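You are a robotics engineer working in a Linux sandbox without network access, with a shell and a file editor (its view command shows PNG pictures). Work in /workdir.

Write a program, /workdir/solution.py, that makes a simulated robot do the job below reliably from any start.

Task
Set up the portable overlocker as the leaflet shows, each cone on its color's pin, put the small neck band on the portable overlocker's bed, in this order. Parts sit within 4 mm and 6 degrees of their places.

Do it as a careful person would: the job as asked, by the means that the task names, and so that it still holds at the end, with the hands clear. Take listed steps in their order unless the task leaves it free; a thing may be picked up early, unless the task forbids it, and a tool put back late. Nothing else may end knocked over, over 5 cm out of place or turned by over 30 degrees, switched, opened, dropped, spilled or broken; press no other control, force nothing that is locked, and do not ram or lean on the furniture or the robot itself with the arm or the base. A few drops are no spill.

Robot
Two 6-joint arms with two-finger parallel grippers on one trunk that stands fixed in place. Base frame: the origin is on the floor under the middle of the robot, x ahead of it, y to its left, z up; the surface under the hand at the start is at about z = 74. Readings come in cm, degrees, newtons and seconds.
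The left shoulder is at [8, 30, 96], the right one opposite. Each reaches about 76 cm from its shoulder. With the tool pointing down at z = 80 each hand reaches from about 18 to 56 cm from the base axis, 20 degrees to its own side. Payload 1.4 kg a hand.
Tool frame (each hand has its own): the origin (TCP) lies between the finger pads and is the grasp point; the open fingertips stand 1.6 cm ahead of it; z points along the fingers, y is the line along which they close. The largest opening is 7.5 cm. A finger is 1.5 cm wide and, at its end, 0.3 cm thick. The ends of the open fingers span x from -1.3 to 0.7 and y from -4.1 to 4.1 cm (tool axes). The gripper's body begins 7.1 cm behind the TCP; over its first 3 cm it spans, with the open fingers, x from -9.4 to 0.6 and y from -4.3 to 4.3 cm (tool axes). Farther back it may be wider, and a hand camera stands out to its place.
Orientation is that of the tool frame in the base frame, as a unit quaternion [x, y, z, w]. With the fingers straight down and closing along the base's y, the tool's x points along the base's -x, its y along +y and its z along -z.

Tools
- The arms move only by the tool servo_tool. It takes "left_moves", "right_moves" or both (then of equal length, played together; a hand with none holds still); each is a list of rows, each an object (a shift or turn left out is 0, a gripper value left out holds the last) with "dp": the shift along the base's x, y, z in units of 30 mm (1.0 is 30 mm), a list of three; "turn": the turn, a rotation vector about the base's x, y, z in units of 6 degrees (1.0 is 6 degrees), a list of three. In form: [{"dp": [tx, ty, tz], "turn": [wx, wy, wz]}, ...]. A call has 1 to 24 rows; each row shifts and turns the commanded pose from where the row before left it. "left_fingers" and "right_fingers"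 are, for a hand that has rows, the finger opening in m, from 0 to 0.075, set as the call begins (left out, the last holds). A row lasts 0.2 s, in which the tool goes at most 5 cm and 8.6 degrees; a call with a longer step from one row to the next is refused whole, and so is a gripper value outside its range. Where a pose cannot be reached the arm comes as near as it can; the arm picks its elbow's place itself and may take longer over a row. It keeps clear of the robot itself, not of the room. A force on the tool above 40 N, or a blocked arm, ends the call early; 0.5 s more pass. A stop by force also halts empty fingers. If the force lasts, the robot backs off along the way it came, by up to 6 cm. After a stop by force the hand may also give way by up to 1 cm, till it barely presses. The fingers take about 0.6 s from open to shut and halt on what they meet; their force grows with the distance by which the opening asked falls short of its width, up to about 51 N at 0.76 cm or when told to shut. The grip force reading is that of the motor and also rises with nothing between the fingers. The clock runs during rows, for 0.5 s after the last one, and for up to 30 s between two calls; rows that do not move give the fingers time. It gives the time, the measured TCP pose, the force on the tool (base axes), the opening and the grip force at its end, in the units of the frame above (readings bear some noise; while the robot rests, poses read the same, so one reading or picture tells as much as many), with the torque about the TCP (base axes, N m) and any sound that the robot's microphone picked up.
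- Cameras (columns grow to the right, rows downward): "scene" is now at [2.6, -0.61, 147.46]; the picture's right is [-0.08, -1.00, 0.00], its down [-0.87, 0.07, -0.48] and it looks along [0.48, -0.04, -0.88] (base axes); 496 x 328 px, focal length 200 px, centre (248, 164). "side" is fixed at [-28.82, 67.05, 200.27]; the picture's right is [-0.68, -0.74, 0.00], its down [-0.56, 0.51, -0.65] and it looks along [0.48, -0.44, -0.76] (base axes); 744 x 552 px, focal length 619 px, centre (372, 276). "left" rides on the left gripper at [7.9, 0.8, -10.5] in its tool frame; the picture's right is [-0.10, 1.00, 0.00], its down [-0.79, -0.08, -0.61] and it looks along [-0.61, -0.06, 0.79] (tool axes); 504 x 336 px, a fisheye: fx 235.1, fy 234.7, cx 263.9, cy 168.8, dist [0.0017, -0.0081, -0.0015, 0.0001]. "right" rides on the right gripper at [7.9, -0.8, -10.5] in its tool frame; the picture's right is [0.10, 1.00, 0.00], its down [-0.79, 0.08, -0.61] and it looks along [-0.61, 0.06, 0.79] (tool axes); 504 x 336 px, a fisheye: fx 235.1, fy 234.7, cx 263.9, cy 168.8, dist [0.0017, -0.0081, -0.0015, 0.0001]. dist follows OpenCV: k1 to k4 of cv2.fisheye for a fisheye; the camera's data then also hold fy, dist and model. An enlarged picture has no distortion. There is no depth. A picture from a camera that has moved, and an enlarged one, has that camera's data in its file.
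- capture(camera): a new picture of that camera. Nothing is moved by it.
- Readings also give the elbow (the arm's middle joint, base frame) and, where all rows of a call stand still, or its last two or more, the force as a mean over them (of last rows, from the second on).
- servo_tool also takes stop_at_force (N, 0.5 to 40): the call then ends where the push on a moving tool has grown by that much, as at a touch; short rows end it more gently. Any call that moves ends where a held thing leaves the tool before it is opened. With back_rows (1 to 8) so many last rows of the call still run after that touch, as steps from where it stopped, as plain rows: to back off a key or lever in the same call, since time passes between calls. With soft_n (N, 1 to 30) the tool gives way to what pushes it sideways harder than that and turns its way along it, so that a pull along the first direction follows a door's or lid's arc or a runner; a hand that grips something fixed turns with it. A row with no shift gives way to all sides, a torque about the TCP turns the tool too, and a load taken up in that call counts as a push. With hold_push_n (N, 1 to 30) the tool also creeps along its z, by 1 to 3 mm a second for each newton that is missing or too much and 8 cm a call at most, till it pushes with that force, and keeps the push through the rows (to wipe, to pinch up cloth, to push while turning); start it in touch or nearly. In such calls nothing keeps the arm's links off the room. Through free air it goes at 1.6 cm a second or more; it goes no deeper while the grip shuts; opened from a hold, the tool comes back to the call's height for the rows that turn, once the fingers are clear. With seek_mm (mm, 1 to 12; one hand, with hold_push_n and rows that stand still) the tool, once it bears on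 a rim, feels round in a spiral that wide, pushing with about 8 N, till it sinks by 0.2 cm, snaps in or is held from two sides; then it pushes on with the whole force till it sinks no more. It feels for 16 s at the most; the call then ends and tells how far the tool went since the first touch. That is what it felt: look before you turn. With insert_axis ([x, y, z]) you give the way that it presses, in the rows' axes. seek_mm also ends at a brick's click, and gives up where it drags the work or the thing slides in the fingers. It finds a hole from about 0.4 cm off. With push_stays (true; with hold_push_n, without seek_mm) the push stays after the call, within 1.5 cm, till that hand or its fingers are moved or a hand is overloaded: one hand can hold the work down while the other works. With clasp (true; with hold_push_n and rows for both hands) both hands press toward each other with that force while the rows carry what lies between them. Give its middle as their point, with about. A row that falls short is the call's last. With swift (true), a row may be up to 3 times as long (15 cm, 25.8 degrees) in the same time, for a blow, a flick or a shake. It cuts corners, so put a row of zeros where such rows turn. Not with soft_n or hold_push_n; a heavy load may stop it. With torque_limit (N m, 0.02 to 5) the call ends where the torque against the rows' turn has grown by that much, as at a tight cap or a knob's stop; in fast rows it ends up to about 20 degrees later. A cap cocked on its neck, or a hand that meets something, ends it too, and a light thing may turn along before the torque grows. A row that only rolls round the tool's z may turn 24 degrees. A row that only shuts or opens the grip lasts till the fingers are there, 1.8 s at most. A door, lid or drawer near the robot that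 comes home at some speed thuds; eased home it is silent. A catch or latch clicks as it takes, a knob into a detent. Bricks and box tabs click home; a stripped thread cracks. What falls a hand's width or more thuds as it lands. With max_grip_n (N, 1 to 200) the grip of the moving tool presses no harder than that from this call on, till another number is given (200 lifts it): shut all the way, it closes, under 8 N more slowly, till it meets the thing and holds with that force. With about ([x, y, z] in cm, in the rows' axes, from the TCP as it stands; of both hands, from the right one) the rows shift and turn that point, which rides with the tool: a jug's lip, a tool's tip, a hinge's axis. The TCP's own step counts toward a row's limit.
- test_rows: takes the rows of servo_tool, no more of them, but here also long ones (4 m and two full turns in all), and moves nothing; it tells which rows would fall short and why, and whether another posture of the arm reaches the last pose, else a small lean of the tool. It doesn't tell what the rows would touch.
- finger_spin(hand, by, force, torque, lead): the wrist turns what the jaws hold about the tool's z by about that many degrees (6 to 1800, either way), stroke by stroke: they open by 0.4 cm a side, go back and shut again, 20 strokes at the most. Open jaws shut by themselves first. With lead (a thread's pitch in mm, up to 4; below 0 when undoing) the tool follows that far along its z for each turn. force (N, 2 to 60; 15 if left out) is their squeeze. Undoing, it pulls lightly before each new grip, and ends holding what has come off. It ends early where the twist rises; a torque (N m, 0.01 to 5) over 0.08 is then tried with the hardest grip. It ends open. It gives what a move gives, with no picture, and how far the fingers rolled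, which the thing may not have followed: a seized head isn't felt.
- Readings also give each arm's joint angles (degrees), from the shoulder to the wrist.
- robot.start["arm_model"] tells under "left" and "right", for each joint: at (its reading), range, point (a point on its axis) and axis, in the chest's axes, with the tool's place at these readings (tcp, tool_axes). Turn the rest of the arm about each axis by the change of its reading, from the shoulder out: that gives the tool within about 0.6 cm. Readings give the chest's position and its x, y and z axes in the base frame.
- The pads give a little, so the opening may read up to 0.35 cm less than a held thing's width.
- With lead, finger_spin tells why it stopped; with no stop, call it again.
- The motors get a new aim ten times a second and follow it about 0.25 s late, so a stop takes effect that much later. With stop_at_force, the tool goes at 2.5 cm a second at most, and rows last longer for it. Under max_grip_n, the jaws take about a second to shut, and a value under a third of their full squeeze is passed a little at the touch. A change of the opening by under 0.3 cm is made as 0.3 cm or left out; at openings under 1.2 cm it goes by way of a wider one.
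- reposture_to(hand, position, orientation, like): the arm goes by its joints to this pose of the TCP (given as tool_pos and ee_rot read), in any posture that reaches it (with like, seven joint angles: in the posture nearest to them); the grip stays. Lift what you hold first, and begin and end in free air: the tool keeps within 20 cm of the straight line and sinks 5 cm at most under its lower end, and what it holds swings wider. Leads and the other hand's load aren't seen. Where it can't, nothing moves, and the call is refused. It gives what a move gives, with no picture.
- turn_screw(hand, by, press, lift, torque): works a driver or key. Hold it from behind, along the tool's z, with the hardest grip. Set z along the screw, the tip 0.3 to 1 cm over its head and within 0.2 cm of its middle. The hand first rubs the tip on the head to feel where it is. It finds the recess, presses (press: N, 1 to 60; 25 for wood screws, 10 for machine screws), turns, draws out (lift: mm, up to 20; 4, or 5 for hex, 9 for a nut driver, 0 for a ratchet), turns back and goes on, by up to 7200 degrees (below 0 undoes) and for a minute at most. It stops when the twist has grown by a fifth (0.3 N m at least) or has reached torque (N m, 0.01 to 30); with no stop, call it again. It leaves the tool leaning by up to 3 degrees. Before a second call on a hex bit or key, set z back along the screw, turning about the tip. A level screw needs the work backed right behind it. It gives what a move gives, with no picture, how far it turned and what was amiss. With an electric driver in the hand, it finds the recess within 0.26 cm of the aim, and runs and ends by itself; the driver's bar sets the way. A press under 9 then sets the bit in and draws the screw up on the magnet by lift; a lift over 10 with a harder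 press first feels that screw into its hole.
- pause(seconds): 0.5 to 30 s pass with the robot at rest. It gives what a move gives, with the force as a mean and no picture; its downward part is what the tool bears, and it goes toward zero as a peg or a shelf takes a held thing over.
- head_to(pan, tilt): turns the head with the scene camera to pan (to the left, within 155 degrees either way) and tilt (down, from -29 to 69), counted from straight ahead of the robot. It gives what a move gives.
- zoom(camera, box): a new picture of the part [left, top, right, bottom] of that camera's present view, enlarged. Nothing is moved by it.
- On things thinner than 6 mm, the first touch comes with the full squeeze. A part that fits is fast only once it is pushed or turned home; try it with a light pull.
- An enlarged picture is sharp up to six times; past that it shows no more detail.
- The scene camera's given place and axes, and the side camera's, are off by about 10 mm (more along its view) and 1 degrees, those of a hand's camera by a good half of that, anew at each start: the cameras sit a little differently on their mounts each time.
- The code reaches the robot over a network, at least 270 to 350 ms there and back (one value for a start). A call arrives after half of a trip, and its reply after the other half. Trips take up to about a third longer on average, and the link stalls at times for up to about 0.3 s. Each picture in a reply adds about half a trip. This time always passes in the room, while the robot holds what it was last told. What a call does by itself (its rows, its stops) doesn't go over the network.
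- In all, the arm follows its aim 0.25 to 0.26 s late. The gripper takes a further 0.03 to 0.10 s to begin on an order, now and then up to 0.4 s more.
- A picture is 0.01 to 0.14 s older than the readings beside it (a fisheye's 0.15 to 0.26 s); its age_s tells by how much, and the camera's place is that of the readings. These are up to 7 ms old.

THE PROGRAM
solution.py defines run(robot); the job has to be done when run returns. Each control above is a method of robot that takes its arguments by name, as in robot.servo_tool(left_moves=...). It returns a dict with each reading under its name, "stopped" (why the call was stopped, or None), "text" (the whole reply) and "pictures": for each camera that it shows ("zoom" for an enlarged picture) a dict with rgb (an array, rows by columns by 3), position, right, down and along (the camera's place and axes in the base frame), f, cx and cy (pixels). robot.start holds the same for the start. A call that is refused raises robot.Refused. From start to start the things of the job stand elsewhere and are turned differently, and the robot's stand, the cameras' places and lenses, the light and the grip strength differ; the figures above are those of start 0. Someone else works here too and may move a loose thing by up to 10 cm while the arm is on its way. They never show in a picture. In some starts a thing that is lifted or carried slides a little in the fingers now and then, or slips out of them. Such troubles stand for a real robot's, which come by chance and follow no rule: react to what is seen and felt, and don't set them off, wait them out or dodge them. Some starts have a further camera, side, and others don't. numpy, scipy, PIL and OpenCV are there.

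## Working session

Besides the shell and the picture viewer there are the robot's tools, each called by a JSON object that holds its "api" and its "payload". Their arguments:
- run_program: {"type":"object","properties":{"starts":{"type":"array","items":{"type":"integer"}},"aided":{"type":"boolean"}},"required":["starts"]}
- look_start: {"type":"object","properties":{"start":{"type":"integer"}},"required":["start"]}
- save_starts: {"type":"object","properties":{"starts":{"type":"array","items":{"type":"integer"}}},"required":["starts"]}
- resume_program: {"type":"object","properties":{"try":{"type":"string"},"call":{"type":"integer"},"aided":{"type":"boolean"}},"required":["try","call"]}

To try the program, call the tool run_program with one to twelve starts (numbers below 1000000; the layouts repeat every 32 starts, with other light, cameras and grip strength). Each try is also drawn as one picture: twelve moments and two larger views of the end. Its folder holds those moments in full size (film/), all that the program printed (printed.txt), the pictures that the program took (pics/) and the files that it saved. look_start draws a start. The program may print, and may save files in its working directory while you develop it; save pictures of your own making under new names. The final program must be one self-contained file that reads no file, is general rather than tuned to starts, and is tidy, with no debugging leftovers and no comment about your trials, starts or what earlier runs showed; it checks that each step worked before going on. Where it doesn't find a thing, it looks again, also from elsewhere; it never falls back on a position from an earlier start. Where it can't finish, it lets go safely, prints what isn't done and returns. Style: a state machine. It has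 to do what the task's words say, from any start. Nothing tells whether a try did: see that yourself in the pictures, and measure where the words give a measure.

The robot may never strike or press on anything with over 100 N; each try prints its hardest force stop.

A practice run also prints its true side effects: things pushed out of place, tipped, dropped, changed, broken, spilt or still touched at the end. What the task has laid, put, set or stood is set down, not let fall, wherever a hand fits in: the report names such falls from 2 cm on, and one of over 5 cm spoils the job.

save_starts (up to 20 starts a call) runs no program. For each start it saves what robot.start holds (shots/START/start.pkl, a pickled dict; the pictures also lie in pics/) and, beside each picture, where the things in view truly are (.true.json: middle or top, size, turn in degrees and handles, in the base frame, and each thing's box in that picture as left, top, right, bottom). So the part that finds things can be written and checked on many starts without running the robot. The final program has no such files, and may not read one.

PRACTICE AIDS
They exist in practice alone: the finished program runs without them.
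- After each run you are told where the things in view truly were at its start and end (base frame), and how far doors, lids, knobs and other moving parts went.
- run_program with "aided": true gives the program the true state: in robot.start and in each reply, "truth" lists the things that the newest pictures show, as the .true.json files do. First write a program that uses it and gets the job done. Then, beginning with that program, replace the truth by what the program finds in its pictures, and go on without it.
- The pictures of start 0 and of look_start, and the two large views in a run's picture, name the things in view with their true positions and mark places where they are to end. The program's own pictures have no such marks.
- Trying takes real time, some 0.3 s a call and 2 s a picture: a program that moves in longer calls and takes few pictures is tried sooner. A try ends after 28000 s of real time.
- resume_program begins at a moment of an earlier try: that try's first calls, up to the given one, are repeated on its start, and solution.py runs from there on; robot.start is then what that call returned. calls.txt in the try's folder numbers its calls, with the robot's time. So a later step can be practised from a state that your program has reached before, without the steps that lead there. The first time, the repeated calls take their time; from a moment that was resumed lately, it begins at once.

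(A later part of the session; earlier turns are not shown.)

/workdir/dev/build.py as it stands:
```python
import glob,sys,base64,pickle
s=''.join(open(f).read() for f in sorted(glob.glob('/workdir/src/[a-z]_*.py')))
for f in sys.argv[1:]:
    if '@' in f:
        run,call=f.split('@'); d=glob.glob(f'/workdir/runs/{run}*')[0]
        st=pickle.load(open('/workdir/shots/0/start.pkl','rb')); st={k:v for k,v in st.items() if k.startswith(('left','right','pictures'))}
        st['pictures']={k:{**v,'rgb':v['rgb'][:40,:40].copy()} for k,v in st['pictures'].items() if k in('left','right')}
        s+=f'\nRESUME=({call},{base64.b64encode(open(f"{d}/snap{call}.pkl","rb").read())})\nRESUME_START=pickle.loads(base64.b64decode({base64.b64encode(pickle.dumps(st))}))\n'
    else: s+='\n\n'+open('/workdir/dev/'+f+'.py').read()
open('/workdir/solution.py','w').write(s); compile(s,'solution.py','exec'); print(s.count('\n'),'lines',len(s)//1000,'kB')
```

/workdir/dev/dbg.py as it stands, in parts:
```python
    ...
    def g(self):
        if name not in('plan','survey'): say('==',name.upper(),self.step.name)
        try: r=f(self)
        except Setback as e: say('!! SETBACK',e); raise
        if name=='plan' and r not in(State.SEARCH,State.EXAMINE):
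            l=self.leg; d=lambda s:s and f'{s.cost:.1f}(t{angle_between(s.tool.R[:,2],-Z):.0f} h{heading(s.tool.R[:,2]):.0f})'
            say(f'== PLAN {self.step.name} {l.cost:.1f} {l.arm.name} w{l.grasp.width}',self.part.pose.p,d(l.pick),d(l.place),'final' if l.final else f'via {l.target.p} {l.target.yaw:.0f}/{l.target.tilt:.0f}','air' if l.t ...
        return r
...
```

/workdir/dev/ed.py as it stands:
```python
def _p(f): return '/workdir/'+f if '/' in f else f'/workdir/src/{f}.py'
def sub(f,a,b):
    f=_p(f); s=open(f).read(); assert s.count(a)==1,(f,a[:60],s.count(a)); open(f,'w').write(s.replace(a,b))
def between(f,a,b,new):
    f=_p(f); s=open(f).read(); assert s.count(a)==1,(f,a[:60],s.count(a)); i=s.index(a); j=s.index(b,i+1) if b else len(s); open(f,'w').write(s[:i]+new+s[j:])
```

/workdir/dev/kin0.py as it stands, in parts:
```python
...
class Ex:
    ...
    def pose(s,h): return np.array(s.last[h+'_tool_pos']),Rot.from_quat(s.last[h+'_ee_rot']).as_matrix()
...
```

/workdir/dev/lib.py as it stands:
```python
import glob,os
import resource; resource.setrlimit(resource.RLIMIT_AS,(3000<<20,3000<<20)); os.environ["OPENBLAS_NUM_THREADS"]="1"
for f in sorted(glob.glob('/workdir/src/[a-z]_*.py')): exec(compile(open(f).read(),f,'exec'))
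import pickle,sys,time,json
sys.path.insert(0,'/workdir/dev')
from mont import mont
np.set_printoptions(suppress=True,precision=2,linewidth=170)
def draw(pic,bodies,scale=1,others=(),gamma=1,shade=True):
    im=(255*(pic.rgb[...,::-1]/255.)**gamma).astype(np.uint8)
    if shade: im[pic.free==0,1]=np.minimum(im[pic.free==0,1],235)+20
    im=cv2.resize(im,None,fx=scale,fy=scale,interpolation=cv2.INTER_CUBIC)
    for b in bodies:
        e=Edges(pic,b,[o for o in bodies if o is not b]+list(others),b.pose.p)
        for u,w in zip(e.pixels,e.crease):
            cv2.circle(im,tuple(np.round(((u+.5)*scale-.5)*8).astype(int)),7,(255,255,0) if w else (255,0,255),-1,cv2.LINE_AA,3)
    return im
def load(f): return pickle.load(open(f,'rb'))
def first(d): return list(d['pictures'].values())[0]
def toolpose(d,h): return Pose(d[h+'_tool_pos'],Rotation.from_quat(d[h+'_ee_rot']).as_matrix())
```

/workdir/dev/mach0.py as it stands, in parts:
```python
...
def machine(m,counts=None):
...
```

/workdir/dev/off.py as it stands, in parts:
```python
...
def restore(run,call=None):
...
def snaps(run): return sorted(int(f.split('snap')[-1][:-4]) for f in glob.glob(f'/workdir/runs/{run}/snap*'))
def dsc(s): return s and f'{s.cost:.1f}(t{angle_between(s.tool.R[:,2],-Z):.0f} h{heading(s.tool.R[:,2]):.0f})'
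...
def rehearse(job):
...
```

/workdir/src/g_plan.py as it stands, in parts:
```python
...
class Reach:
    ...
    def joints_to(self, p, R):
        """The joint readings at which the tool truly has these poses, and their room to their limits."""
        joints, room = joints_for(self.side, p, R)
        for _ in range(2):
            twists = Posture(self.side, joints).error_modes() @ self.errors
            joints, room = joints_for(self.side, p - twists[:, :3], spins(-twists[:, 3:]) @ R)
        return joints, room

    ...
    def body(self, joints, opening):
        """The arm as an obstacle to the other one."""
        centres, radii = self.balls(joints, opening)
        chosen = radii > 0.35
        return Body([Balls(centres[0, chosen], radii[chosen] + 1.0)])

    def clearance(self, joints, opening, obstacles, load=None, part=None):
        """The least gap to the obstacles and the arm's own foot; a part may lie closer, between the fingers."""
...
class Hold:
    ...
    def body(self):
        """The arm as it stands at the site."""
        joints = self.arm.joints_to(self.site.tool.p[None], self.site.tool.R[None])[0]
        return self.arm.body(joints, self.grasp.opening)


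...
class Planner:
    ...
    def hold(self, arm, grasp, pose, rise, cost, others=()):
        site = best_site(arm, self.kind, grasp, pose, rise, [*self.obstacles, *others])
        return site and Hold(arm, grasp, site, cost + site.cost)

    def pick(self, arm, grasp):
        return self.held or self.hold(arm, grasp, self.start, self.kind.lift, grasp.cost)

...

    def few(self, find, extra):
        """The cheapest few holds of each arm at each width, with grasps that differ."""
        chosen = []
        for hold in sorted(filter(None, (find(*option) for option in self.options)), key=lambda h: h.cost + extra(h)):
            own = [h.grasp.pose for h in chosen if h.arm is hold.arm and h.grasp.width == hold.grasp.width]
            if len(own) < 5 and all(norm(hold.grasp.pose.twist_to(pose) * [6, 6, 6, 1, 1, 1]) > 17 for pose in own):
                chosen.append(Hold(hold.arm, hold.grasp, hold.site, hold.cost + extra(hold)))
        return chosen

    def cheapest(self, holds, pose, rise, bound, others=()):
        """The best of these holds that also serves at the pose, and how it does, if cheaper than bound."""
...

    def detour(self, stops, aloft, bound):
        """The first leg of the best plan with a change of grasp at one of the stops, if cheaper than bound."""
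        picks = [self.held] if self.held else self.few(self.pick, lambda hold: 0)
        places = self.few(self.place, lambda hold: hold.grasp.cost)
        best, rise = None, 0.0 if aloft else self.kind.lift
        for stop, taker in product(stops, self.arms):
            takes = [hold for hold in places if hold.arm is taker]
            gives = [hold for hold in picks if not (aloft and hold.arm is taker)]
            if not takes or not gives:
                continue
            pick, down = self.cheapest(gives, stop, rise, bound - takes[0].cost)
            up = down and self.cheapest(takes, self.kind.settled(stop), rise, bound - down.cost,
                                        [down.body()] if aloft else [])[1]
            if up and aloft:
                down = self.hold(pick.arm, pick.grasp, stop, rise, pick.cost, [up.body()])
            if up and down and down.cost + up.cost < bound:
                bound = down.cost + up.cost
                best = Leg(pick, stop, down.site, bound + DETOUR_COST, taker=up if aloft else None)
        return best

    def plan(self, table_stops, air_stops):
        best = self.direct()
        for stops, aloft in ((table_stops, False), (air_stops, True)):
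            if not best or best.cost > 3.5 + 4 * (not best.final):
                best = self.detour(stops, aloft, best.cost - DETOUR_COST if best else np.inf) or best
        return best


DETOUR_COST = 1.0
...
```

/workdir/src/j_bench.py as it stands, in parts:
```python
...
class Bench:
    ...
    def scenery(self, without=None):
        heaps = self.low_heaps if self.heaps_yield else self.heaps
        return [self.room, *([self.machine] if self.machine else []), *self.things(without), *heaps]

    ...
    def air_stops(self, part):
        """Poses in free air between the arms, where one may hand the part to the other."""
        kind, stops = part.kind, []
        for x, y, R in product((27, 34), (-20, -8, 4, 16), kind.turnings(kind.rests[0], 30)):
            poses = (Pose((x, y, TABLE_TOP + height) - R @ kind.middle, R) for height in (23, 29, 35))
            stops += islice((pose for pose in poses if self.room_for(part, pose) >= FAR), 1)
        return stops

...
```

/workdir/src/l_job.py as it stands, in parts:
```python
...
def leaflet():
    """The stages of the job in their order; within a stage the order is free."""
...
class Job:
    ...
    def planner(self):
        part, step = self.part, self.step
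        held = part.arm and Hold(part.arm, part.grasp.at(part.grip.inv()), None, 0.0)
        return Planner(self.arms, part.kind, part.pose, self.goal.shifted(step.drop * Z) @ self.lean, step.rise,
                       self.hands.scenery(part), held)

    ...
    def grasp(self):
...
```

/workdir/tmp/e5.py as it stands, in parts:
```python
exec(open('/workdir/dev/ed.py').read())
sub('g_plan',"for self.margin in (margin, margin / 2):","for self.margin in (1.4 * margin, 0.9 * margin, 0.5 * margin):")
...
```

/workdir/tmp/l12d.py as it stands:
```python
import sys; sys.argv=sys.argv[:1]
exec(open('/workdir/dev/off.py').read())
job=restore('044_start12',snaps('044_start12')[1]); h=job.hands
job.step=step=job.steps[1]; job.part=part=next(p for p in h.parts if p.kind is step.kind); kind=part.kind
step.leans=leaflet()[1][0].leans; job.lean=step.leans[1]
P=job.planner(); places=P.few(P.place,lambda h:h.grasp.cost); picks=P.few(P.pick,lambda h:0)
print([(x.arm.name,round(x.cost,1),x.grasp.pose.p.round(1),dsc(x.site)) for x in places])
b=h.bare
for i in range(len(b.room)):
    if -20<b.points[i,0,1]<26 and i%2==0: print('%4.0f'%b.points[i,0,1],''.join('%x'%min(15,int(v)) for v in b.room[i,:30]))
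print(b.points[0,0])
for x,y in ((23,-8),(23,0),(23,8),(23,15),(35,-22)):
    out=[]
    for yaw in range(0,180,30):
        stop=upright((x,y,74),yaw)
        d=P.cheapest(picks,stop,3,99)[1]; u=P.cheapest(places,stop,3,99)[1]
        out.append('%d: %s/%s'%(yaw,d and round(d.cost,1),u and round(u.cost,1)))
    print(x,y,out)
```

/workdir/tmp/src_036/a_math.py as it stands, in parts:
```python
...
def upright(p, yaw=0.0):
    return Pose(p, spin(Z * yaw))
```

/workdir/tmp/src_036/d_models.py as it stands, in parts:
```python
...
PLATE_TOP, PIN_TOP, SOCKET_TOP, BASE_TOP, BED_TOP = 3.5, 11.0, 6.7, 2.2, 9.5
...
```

```bash
cd /workdir; python - <<'EOF'
s=open('/workdir/tmp/l12d.py').read()
s=s[:s.index('b=h.bare')]+'''
for x,y in ((-6.5,-12.5),(-8.5,-12.5),(-10,-13)):
    out=[]
    for yaw in range(0,180,15):
        stop=upright(h.machine.pose((x,y,BED_TOP)),yaw)
        d=P.cheapest(picks,stop,3,99)[1]; u=P.cheapest(places,stop,3,99)[1]
        out.append('%d: %s/%s'%(yaw,d and round(d.cost,1),u and round(u.cost,1)))
    print(x,y,out)
'''
open('/workdir/tmp/l12d.py','w').write(s)
EOF
python tmp/l12d.py | sed 's/np.float64//g; s/array//g' | grep -v '^{'; sed -n '/^def sight(/,/^def table_in/p' src/h_survey.py | head -90
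```

```text
[('left', (3.6), ([-5.4,  0.3,  3.9]), '1.3(t45 h-57)')]
-6.5 -12.5 ['0: 0.9/None', '15: 0.9/None', '30: 1.0/None', '45: 0.9/None', '60: 0.9/None', '75: 1.0/None', '90: 0.8/None', '105: 0.8/None', '120: 2.7/None', '135: 3.0/None', '150: 1.5/None', '165: 1.0/None']
-8.5 -12.5 ['0: 0.9/None', '15: 0.9/None', '30: 0.6/None', '45: 0.6/None', '60: 0.6/None', '75: 0.7/None', '90: 0.8/None', '105: 0.8/None', '120: 2.1/None', '135: 2.4/None', '150: 1.5/None', '165: 1.0/None']
-10 -13 ['0: 0.9/None', '15: 1.0/None', '30: 0.6/None', '45: 0.6/None', '60: 0.6/None', '75: 0.7/None', '90: 0.8/None', '105: 0.9/None', '120: 2.0/None', '135: 2.2/None', '150: 1.7/None', '165: 2.0/None']
def sight(picture, kind, pose, others):
    """The likeness and pose of a part that is expected to rest near this pose."""
    tilt = 5 if kind.round or pose.tilt > 45 else 1
    doubt = kind.unspun(spread((0.5, 0.5, 0.4), (tilt, tilt, 4)), pose)
    fit = fit_pose(kind.body.at(pose), [picture], doubt, others, pose(kind.middle))
    odds = 1.0 if pose.tilt < 45 else 0.85 ** (len(kind.rests) - 1) if kind.round else 0.92
    return odds * likeness(picture, kind, fit, others), fit.pose


def shows_holes(picture, pose):
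    """Whether the bed extension has two dark holes, as far apart as its pegs, where its underside is at this pose."""
    x, y = np.meshgrid(np.arange(-42, 43) / 5, np.arange(-12, 13) / 5)
    face = Picture.sample(picture.value, picture.project(pose(np.dstack([x, y, 0 * x])))) + 0.05
    around = np.minimum(*(cv2.morphologyEx(face, cv2.MORPH_CLOSE, np.ones(size)) for size in ((1, 11), (11, 1))))
    depth = cv2.dilate((1 - face / around)[5:-5, 5:-5], np.ones((3, 5)))
    return np.minimum(depth[:, :-60], depth[:, 60:]).max() > 0.17


class Impression:
    """What is kept of a picture to tell later where the same view has changed."""

    def __init__(self, picture):
        self.centre, self.tones = picture.c, np.log(cv2.GaussianBlur(picture.image, (0, 0), 1.5) + 25)

    def changes(self, before):
        warp = np.c_[np.eye(2), self.centre - before.centre]
        change = self.tones - cv2.warpAffine(before.tones, warp, self.tones.shape[1::-1], borderMode=cv2.BORDER_REPLICATE)
        return grown(opened(np.abs(change - np.median(change, (0, 1))).max(2) > 0.13, 3), 5)


def supports(picture, pixel, height, bodies):
    """The levels of the table and the bodies on which a point at this pixel may stand so high."""
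    levels = np.arange(TABLE_TOP + 14, TABLE_TOP + 1.5, -0.2)
    feet, gaps = picture.on_level(pixel, levels[:, None] + height) - height * Z, np.ones(len(levels))
    for body in bodies:
        body.limit(feet, gaps)
    return [TABLE_TOP + BOARD / 2, *levels[1:][np.diff((gaps < 0.1).astype(int)) > 0]]


def sightings(picture, kind, table, open_area, others, count, fallen):
    """Likenesses and poses, the best first, of where parts of this kind may lie; fallen ones also on the others."""
    mark, sizes = kind.mark, np.sort(kind.showy.high - kind.showy.low)
    scale = picture.f[0] / (picture.pose.p[2] - TABLE_TOP - mark[2])
    share = picture.colour(kind.colour)
    share = share * (open_area & ~opened(closed(share * open_area > 0.3, 6), 0.65 * scale * norm(sizes[:2])))
    guesses, table = [], np.minimum(table, [[FARTHEST], [np.inf]])
    for rest in kind.rests if fallen or kind.round else kind.rests[:1]:
        height = rest(mark)[2]
        for spot in peaks(share * over_table(picture, table, BOARD / 2 + height), int(np.clip(4 * sizes[2], 24, 45)), 20):
            guesses += [Pose(picture.on_level(spot, level + height) - R @ mark, R)
                        for level in supports(picture, spot, height, others if fallen else []) for R in kind.turnings(rest, 15)]
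    found = []
    for _, pose in likely_poses(picture, kind.body, guesses, np.clip(0.3 * sizes[2], 1.5, 3.5), 5, others):
        near = [(score, other) for score, other in found if norm(pose(mark) - other(mark)) < 2]
        if not any(score > 0.75 or angle_between(pose.R[:, 2], other.R[:, 2]) < 60 for score, other in near):
            found.append(sight(picture, kind, pose, others))
        if len(found) >= 4 + 5 * count or sum(score > 0.75 for score, _ in found) >= count:
            break
    score, pose = max(found, key=lambda result: result[0], default=(1, None))
    if score < 0.85 and not kind.round:
        found += [sight(picture, kind, pose @ Pose(slide * X), others) for slide in (-4.5, -3, -1.5, 1.5, 3, 4.5)]
    return sorted(found, key=lambda result: -result[0])


def heap_over(picture, pixels, slope):
    """A hull for an unknown thing that fills these pixels and rises from its near foot at this slope."""
    eye = picture.pose.p
    edge = cv2.convexHull(pixels)[:, 0]
    edge = np.vstack([a + np.outer(midpoints(int(norm(b - a)) + 1), b - a) for a, b in zip(edge, np.roll(edge, -1, 0))])
    feet = picture.on_level(edge, TABLE_TOP)
    bearing, radius = np.arctan2(*(feet - eye).T[1::-1]), np.hypot(*(feet - eye).T[:2])
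    nearest = np.where(np.abs(bearing[:, None] - bearing) < 0.01, radius, np.inf).min(1)
    share = slope * (radius - nearest) / (eye[2] - TABLE_TOP + slope * radius)
    return Body([Hull(np.vstack([feet[::12] - Z, (feet + share[:, None] * (eye - feet))[::12]]))])


def clutter_in(picture, table, open_area):
    """The pixels of each thing on the table that is neither wood nor a known part."""
    inner = table + [1.5, -1.5]
    backdrop = Body([Box(inner[0, 1] + np.array([-1, 0]), inner[1], (TABLE_TOP, TABLE_TOP + 32))])
    behind = picture.silhouette(backdrop) & (picture.value > 0.5)
    area, glare = open_area & (over_table(picture, inner) | behind), picture.rgb.max(2) >= CLIPPED
    odd = (picture.colour('wood') < 0.3) & ~glare & area
    odd |= closed(odd, 14) & glare & area
    within = over_table(picture, inner + [[6, 0], [0, 0]])
    return [pixels for pixels in patches(opened(closed(opened(odd, 1), 5), 7), 900) if within[tuple(pixels.T[::-1])].sum() > 300]


class BareTable:
    """Points of the table top, a centimetre apart, and how far each is from anything but bare table or a vacated area."""
```

```bash
cd /workdir; python - <<'EOF'
s=open('/workdir/tmp/l12d.py').read()
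s=s[:s.index('for x,y in ((-6.5')]+'''
arm=job.arms[0]; g=places[0].grasp
for yaw in range(0,180,30):
    pose=upright(h.machine.pose((-8.5,-12.5,BED_TOP)),yaw)
    frames=pose.R@kind.symmetries; p,R=pose.p+frames@g.pose.p,frames@g.pose.R
    j,room=arm.joints_to(p,R); j2,room2=arm.joints_to(p+3*Z,R)
    for k in range(2):
        c=lambda J,o,b,part=None:round(float(arm.clearance(J[k:k+1],o,b,part=part)[0]),2)
        print(yaw,p[k].round(1),R[k][:,2].round(2),j[k].round(),'room %.0f %.0f'%(room[k],room2[k]),'mach',c(j,g.opening,[h.machine]),'all',c(j,g.opening,h.scenery(part)))
'''
open('/workdir/tmp/l12e.py','w').write(s)
EOF
python tmp/l12e.py | sed 's/np.float64//g; s/array//g' | grep -v '^{'
```

```text
[('left', (3.6), ([-5.4,  0.3,  3.9]), '1.3(t45 h-57)')]
0 [40.8 -5.7 87.4] [ 0.    0.39 -0.92] [ -48.   73.   14.  109.  -13. -139.] room -108 -139 mach 1.31 all 1.31
0 [51.5 -6.2 87.4] [-0.   -0.39 -0.92] [-37.  74.  14.  77.  21.  51.] room -152 -184 mach -1.85 all -1.85
30 [41.3 -8.4 87.4] [-0.2   0.34 -0.92] [ -48.   75.   14.  113.   -3. -168.] room -224 -255 mach 1.15 all 1.15
30 [50.9 -3.5 87.4] [ 0.2  -0.34 -0.92] [-36.  73.  14.  71.  11.  23.] room -34 -65 mach -3.52 all -3.52
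60 [ 43.2 -10.5  87.4] [-0.34  0.2  -0.92] [-47.  75.  14. 112.   8. 165.] room -319 -349 mach 2.36 all 2.36
60 [49.1 -1.4 87.4] [ 0.34 -0.2  -0.92] [-36.  56.  47.  53.  -0.  -6.] room 33 24 mach -3.37 all -3.37
90 [ 45.9 -11.3  87.4] [-0.39  0.   -0.92] [-44.  75.  14. 107.  18. 139.] room -366 -397 mach 1.49 all 1.49
90 [46.4 -0.6 87.4] [ 0.39 -0.   -0.92] [-39.  50.  57.  53. -12. -36.] room 35 28 mach -2.44 all -2.44
120 [ 48.6 -10.7  87.4] [-0.34 -0.2  -0.92] [-42.  75.  14.  98.  24. 110.] room -348 -380 mach -3.46 all -3.46
120 [43.7 -1.2 87.4] [ 0.34  0.2  -0.92] [-42.  52.  53.  67. -20. -70.] room 21 14 mach -0.32 all -0.32
150 [50.6 -8.9 87.4] [-0.2  -0.34 -0.92] [-39.  74.  14.  87.  25.  81.] room -268 -300 mach -2.88 all -2.88
150 [41.6 -3.  87.4] [ 0.2   0.34 -0.92] [ -45.   66.   26.   93.  -20. -106.] room -5 -28 mach 1.37 all 1.37
```

```bash
cd /workdir; python - <<'EOF'
s=open('/workdir/tmp/l12d.py').read()
s=s[:s.index('for x,y in ((-6.5')]+'''
allp=sorted(filter(None,(P.pick(*o) for o in P.options)),key=lambda h:h.cost); print(len(allp))
t=time.time(); res=[]
for stop in h.air_stops(part):
    u=P.cheapest(places,stop,0,99)[1]
    if not u: continue
    ub=u.body()
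    for pk in allp:
        d=P.hold(pk.arm,pk.grasp,stop,0,pk.cost,[ub])
        up=d and P.cheapest(places,stop,0,99,[d.body()])[1]
        if up: res.append((round(d.cost+up.cost,1),allp.index(pk),stop.p.round(),round(stop.yaw),pk.grasp.pose.p.round(1),dsc(pk.site),dsc(d.site),dsc(up.site)))
    if time.time()-t>200: break
for r in sorted(res,key=lambda r:r[0])[:14]: print(r)
'''
open('/workdir/tmp/l12e.py','w').write(s)
EOF
python tmp/l12e.py | sed 's/np.float64//g; s/array//g' | grep -v '^{'
```

```text
[('left', (3.6), ([-5.4,  0.3,  3.9]), '1.3(t45 h-57)')]
68
((9.1), 13, ([27., -8., 95.]), 30, ([-2.4,  2.1,  3.4]), '0.3(t50 h4)', '2.0(t50 h30)', '2.6(t23 h-60)')
((9.1), 13, ([27.,  4., 95.]), 60, ([-2.4,  2.1,  3.4]), '0.3(t50 h4)', '2.0(t50 h60)', '2.6(t23 h-30)')
((9.1), 13, ([27., 16., 95.]), 60, ([-2.4,  2.1,  3.4]), '0.3(t50 h4)', '2.0(t50 h60)', '2.6(t23 h-30)')
((9.1), 13, ([27., 16., 95.]), 90, ([-2.4,  2.1,  3.4]), '0.3(t50 h4)', '2.1(t50 h90)', '2.6(t23 h-0)')
((9.1), 13, ([34.,  4., 95.]), 60, ([-2.4,  2.1,  3.4]), '0.3(t50 h4)', '2.0(t50 h60)', '2.6(t23 h-30)')
((9.1), 13, ([34., 16., 95.]), 60, ([-2.4,  2.1,  3.4]), '0.3(t50 h4)', '2.0(t50 h60)', '2.6(t23 h-30)')
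((9.2), 13, ([27.,  4., 95.]), 30, ([-2.4,  2.1,  3.4]), '0.3(t50 h4)', '2.1(t50 h30)', '2.6(t23 h-60)')
((9.2), 13, ([27., 16., 95.]), 30, ([-2.4,  2.1,  3.4]), '0.3(t50 h4)', '2.1(t50 h30)', '2.6(t23 h-60)')
((9.2), 13, ([34.,  4., 95.]), 30, ([-2.4,  2.1,  3.4]), '0.3(t50 h4)', '2.0(t50 h30)', '2.6(t23 h-60)')
((9.2), 13, ([34., 16., 95.]), 90, ([-2.4,  2.1,  3.4]), '0.3(t50 h4)', '2.1(t50 h90)', '2.6(t23 h-0)')
((9.3), 13, ([27., -8., 95.]), 60, ([-2.4,  2.1,  3.4]), '0.3(t50 h4)', '2.2(t50 h60)', '2.6(t23 h-30)')
((9.3), 13, ([27.,  4., 95.]), 90, ([-2.4,  2.1,  3.4]), '0.3(t50 h4)', '2.1(t50 h90)', '2.7(t23 h-0)')
((9.3), 13, ([34.,  4., 95.]), 90, ([-2.4,  2.1,  3.4]), '0.3(t50 h4)', '2.2(t50 h90)', '2.6(t23 h-0)')
((9.3), 13, ([34., 16., 95.]), 30, ([-2.4,  2.1,  3.4]), '0.3(t50 h4)', '2.1(t50 h30)', '2.7(t23 h-60)')
```

```bash
cd /workdir; cat > /tmp/e4.py <<'EOF'
exec(open('/workdir/dev/ed.py').read())
sub('g_plan',"    def few(self, find, extra):","    def few(self, count, find, extra):")
sub('g_plan',"if len(own) < 5 and","if len(own) < count and")
sub('g_plan',"    def detour(self, stops, aloft, bound):","    def detour(self, stops, aloft, variety, bound):")
sub('g_plan',"self.few(self.pick, lambda hold: 0)","self.few(variety, self.pick, lambda hold: 0)")
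sub('g_plan',"self.few(self.place, lambda","self.few(variety, self.place, lambda")
sub('g_plan','''        for stops, aloft in ((table_stops, False), (air_stops, True)):
            if not best or best.cost > 3.5 + 4 * (not best.final):
                best = self.detour(stops, aloft, best.cost - DETOUR_COST if best else np.inf) or best
''','''        for variety, (stops, aloft) in product((5, 15), ((table_stops, False), (air_stops, True))):
            if not best or variety == 5 and best.cost > 3.5 + 4 * (not best.final):
                best = self.detour(stops, aloft, variety, best.cost - DETOUR_COST if best else np.inf) or best
''')
EOF
python /tmp/e4.py; cat > tmp/l12b.py <<'EOF'
import sys; sys.argv=sys.argv[:1]
exec(open('/workdir/dev/off.py').read())
job=restore('044_start12',snaps('044_start12')[1]); h=job.hands
job.steps[1].leans=leaflet()[1][0].leans
print(rehearse(job)); l=job.leg; print(l.target.p,l.target.yaw, l.taker and dsc(l.taker.site))
EOF
python tmp/l12b.py; python dev/build.py dbg
```

```text
no way to bring the trim catcher to its place 48s
2792 lines 141 kBTraceback (most recent call last):
  File "/workdir/tmp/l12b.py", line 5, in <module>
    print(rehearse(job)); l=job.leg; print(l.target.p,l.target.yaw, l.taker and dsc(l.taker.site))
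                                           ^^^^^^^^
AttributeError: 'NoneType' object has no attribute 'target'
```

```bash
cd /workdir; cat > /tmp/e5.py <<'EOF'
exec(open('/workdir/dev/ed.py').read())
sub('g_plan','''    def detour(self, stops, aloft, variety, bound):
        """The first leg of the best plan with a change of grasp at one of the stops, if cheaper than bound."""
        picks = [self.held] if self.held else self.few(variety, self.pick, lambda hold: 0)
''','''    def detour(self, stops, aloft, thorough, bound):
        """The first leg of the best plan with a change of grasp at one of the stops, if cheaper than bound.

        A thorough search tries more holds, and in the air lets the taker choose first.
        """
        variety = 15 if thorough else 5
        picks = [self.held] if self.held else self.few(variety, self.pick, lambda hold: 0)
''')
sub('g_plan','''            pick, down = self.cheapest(gives, stop, rise, bound - takes[0].cost)
''','''            first = thorough and aloft and self.cheapest(takes, stop, rise, bound)[1]
            pick, down = self.cheapest(gives, stop, rise, bound - takes[0].cost, [first.body()] if first else [])
''')
sub('g_plan','''        for variety, (stops, aloft) in product((5, 15), ((table_stops, False), (air_stops, True))):
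            if not best or variety == 5 and best.cost > 3.5 + 4 * (not best.final):
                best = self.detour(stops, aloft, variety, best''','''        for thorough, (stops, aloft) in product((False, True), ((table_stops, False), (air_stops, True))):
            if not best or not thorough and best.cost > 3.5 + 4 * (not best.final):
                best = self.detour(stops, aloft, thorough, best''')
EOF
python /tmp/e5.py; python tmp/l12b.py; python dev/build.py dbg
```

```text
no way to bring the trim catcher to its place 49s
2797 lines 142 kBTraceback (most recent call last):
  File "/workdir/tmp/l12b.py", line 5, in <module>
    print(rehearse(job)); l=job.leg; print(l.target.p,l.target.yaw, l.taker and dsc(l.taker.site))
                                           ^^^^^^^^
AttributeError: 'NoneType' object has no attribute 'target'
```

```bash
cd /workdir; cat > tmp/l12b.py <<'EOF'
import sys; sys.argv=sys.argv[:1]
exec(open('/workdir/dev/off.py').read())
job=restore('044_start12',snaps('044_start12')[1]); h=job.hands
job.step=step=job.steps[1]; job.part=part=next(p for p in h.parts if p.kind is step.kind); kind=part.kind
step.leans=leaflet()[1][0].leans; job.lean=step.leans[1]
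P=job.planner()
for x in P.few(15,P.pick,lambda h:0): print(x.arm.name,round(x.cost,1),x.grasp.pose.p.round(1),dsc(x.site))
print(P.few(15,P.place,lambda h:0))
EOF
python tmp/l12b.py
```

```text
right 0.3 [-0.6  2.1  3.7] 0.3(t30 h3)
right 0.5 [-0.3  2.1  3.9] 0.5(t10 h2)
right 0.6 [-0.9  2.1  3.4] 0.3(t50 h4)
right 0.8 [-3.5  2.1  3.8] 0.3(t20 h3)
right 1.0 [-3.1  2.1  3.9] 0.4(t1 h-41)
right 1.4 [-3.8  2.1  3.6] 0.8(t40 h4)
right 1.5 [-5.4 -0.2  4. ] 0.7(t5 h88)
right 1.5 [ 5.4 -0.2  4. ] 0.7(t5 h88)
right 2.2 [0.1 2.1 3.9] 2.0(t10 h-173)
right 2.5 [ 5.4 -0.6  3.9] 1.7(t25 h-85)
right 3.5 [-5.4 -0.1  3.9] 1.6(t23 h-85)
right 3.6 [-5.4  0.2  4. ] 2.5(t15 h-84)
right 3.6 [5.4 0.2 4. ] 2.6(t15 h-84)
[<__main__.Hold object at 0x7fa0db187cb0>]
```

```bash
cd /workdir; cat > /tmp/e6.py <<'EOF'
exec(open('/workdir/dev/ed.py').read())
sub('g_plan',"        variety = 15 if thorough else 5\n","")
sub('g_plan',"self.few(variety, self.pick","self.few(thorough, self.pick")
sub('g_plan',"self.few(variety, self.place","self.few(thorough, self.place")
sub('g_plan',"    def few(self, count, find, extra):","    def few(self, thorough, find, extra):")
sub('g_plan',"        chosen = []\n        for hold in sorted(filter","        chosen, (count, apart) = [], (20, 8) if thorough else (5, 17)\n        for hold in sorted(filter")
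sub('g_plan',"[6, 6, 6, 1, 1, 1]) > 17 for","[6, 6, 6, 1, 1, 1]) > apart for")
EOF
python /tmp/e6.py; cat > tmp/l12b.py <<'EOF'
import sys; sys.argv=sys.argv[:1]
exec(open('/workdir/dev/off.py').read())
job=restore('044_start12',snaps('044_start12')[1]); h=job.hands
job.steps[1].leans=leaflet()[1][0].leans
print(rehearse(job)); l=job.leg; print(l.target.p,l.target.yaw, l.taker and dsc(l.taker.site))
EOF
python tmp/l12b.py; python dev/build.py dbg
```

```text
catcher 10.1 r w0.25 0.3(t50 h4) 2.0(t50 h60) air 33s | 5pt 68/67 z131 0.2s | 6pt 86/49 z102 0.1s
[27.  4. 95.] 59.99999999999999 2.6(t23 h-30)
2796 lines 142 kB
```

{"api": "run_program", "payload": {"starts": [12], "aided": true}}

```text
start 12: the program ran to its end; ended at 1007 s after 555 calls; force stops 0; side effects: none; picture: runs/045_start12/film.png
truly, at the start (base frame, cm): cone holder middle [22.5, 37.8, 76.5], turned 90.0 degrees; thread cone middle [46.5, 29.0, 80.4], turned 90.0 degrees; cone holder middle [22.5, 29.2, 76.5], turned 90.0 degrees; thread cone middle [37.5, 38.0, 80.4], turned 90.0 degrees; cone holder middle [31.3, 46.1, 75.7], turned -119.0 degrees; thread cone middle [59.5, 37.3, 76.3], turned 108.0 degrees; cone holder middle [29.5, 29.2, 76.5], turned 90.0 degrees; thread cone middle [38.1, 30.4, 80.4], turned 84.0 degrees; thread tree middle [48.2, -35.8, 89.0], turned 4.0 degrees; bed extension middle [47.3, -20.9, 78.4], turned -86.0 degrees; trim catcher middle [47.8, -29.1, 76.8], turned 4.0 degrees; small neck band middle [26.5, -24.3, 74.2], its own corners [[23.0, -32.2, 74.1], [29.6, -32.3, 74.1], [29.9, -32.2, 74.2], [23.3, -32.2, 74.3]], 55% lying open; portable overlocker's bed top [51.5, -9.8, 83.5], turned 89.0 degrees; fittings board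 middle [47.7, -28.1, 76.0], turned -86.0 degrees; grey cardigan middle [49.5, 55.9, 76.8], its own corners (two of the hem, then the upper outer ends) [[50.3, 63.3, 74.3], [56.5, 48.0, 74.3], [49.4, 50.4, 74.5], [43.8, 56.1, 74.2]], the middle of its top edge [55.3, 58.6, 74.2], 16% lying open; cone board middle [35.0, 33.5, 75.1], turned -90.0 degrees
truly, at the end (base frame, cm): cone holder middle [34.5, -10.8, 79.2], turned 91.0 degrees; thread cone middle [34.5, -10.7, 83.5], turned 34.0 degrees; cone holder middle [34.6, -3.7, 79.2], turned 36.0 degrees; thread cone middle [34.6, -3.7, 83.5], turned 20.0 degrees; cone holder middle [34.9, 13.7, 79.2], turned 175.0 degrees; thread cone middle [34.9, 6.7, 83.5], turned 37.0 degrees; cone holder middle [34.8, 6.7, 79.2], turned 70.0 degrees; thread cone middle [35.0, 13.6, 83.5], turned 54.0 degrees; thread tree middle [35.0, 1.5, 91.7], turned 89.0 degrees; bed extension middle [51.5, -12.0, 79.8], turned -91.0 degrees; trim catcher middle [64.6, 10.7, 77.2], turned 89.0 degrees; small neck band middle [50.9, -10.1, 83.7], its own corners [[43.5, -6.0, 83.6], [42.8, -12.6, 83.6], [43.0, -13.2, 83.7], [43.1, -6.6, 83.8]], 56% lying open; portable overlocker's bed top [51.5, -9.8, 83.5], turned 89.0 degrees
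all done
real 551s, cpu 115s, 555 calls, 439 MB
```

```bash
cd /workdir; dev/lg 045 learn mount | sed -n '/PLAN trim/,/PLAN holder/p' | head -40; dev/sm 045; ls runs/045_start12/*catcher*
```

```text
[92|159|112] == PLAN trim catcher 10.1 right w0.25 [47.64 -28.19 74.22] 0.3(t51 h4) 2.0(t50 h60) via [27. 4. 95.] 60/0 air 
[97|202|122] refit trim catcher q0.74 at [-30.4 -13.91 0.84] t1.0 y4.2 d0.74/0.6 err [-0.02 -0.24 0.04] T 0 yaw 4.0
[101|207|124] refit trim catcher q0.53 at [-30.36 -13.92 0.79] t0.5 y3.8 d0.07/1.2 err [0.02 -0.29 -0.01] T 0 yaw 4.0
[103|212|126] grip 0.22 of 0.25
[107|215|128] refit trim catcher q0.60 at [-30.41 -13.96 3.63] t1.0 y3.2 d0.20/1.0 err [-0.01 -0.53 0.03] T 1 yaw 4.0
[112|224|133] refit trim catcher q0.88 at [0.67 7.06 20.8 ] t1.5 y61.2 d0.45/2.6 err [0.05 -0.13 0.5 ] T 4 yaw 61.0
[112|224|133] == HAND_OVER trim catcher
[115|230|136] refit trim catcher q0.77 at [0.5 7.13 20.31] t2.2 y62.0 d0.53/3.7 err [-0.03 -0.02 -0.09] T 4 yaw 61.0
[117|234|138] refit trim catcher q0.73 at [0.5 7.19 20.37] t2.8 y61.7 d0.08/0.8 err [-0. 0.04 -0.03] T 4 yaw 61.0
[119|240|140] grip 0.22 of 0.25
[122|244|143] refit trim catcher q0.91 at [0.44 7.15 20.24] t2.9 y62.1 d0.16/0.5 err [-0.05 -0.01 0.04] T 3 yaw 61.0
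[123|249|146] == PLAN trim catcher 1.4 left w0.25 [26.54 3.09 94.24] None 1.4(t46 h-57) final 
[130|264|158] refit trim catcher q0.72 at [9.82 -30.03 7.43] t40.4 y91.3 d0.08/0.6 err [-0.21 -0.02 0.06] T 41 yaw 90.0
[132|264|160] refit trim catcher q0.72 at [9.82 -30.03 7.43] t40.3 y91.3 d0.00/0.1 err [-0.22 -0.01 0.06] T 41 yaw 90.0
[136|269|162] refit trim catcher q0.75 at [9.98 -29.44 6.31] t39.1 y90.0 d0.10/0.7 err [-0.17 -0.14 0.06] T 40 yaw 89.0
[139|278|168] lower F3 from [-1.09 -0.12 1.36] h 0.11 [-0.44 -0.08] [-9. 0. 6.]
[144|285|172] refit trim catcher q0.83 at [9.9 -29.79 1.12] t1.8 y89.4 d0.18/1.8 err [0.14 -0.1 -0.08] T 0 yaw 89.0
[152|292|177] survey M [33.69 2.62 74. ] 89.8 lost [] heaps 3
[152|292|178] == PLAN holder 0.5 left w3.3 [29.69 46.97 74.23] 0.2(t20 h39) 0.3(t20 h-30) final 
## 045_start12 all done real 551s, cpu 115s, 555 calls, 439 MB 
[92] == PLAN trim catcher 10.1 right w0.25 [ 47.64 -28.19 74.22] 0.3(t51 h4) 2.0(t50 h60) via [27. 4. 95.] 60/0 air 
[331] == PLAN green cone 5.3 left w4.95 [52.14 38.08 77.21] 0.2(t14 h3) 0.3(t15 h120) via [28.5 50.24 76.98] -150/96 
runs/045_start12/o0097_catcher0.jpg
runs/045_start12/o0101_catcher0.jpg
runs/045_start12/o0107_catcher0.jpg
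runs/045_start12/o0112_catcher0.jpg
runs/045_start12/o0115_catcher0.jpg
runs/045_start12/o0117_catcher0.jpg
runs/045_start12/o0122_catcher0.jpg
runs/045_start12/o0130_catcher0.jpg
runs/045_start12/o0132_catcher0.jpg
runs/045_start12/o0132_catcher1.jpg
runs/045_start12/o0136_catcher0.jpg
runs/045_start12/o0136_catcher1.jpg
runs/045_start12/o0144_catcher0.jpg
runs/045_start12/o0144_catcher1.jpg
```

View /workdir/runs/045_start12/film.png

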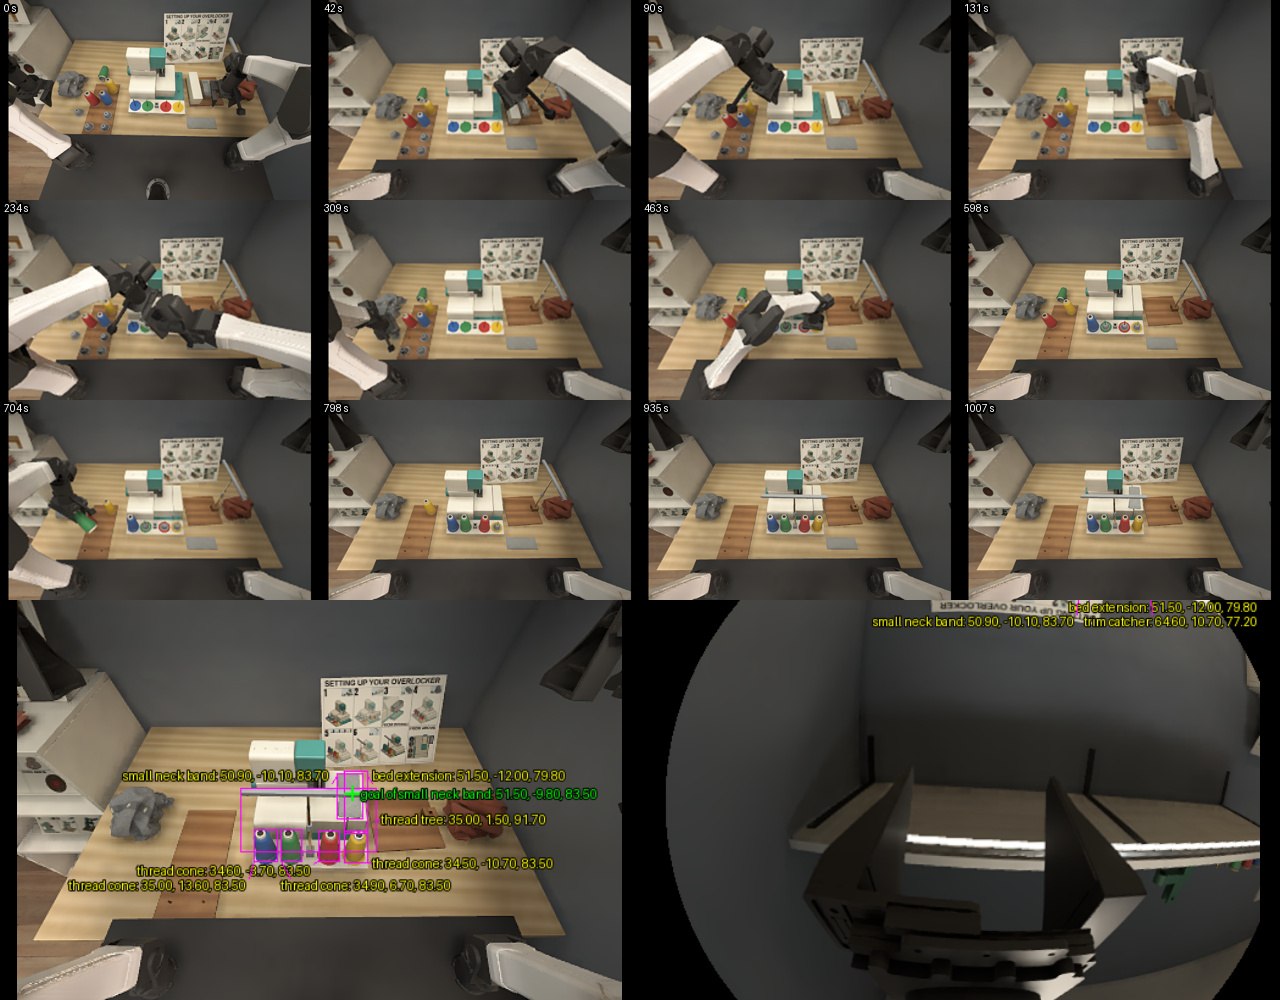

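```bash
cd /workdir; find runs -name 'snap*.pkl' -not -path '*042_*' -delete; cp -r src /workdir/tmp/src_045; df -h /workdir | tail -1
```

```text
/dev/vda        252G  8.8G   73G  11% /
```

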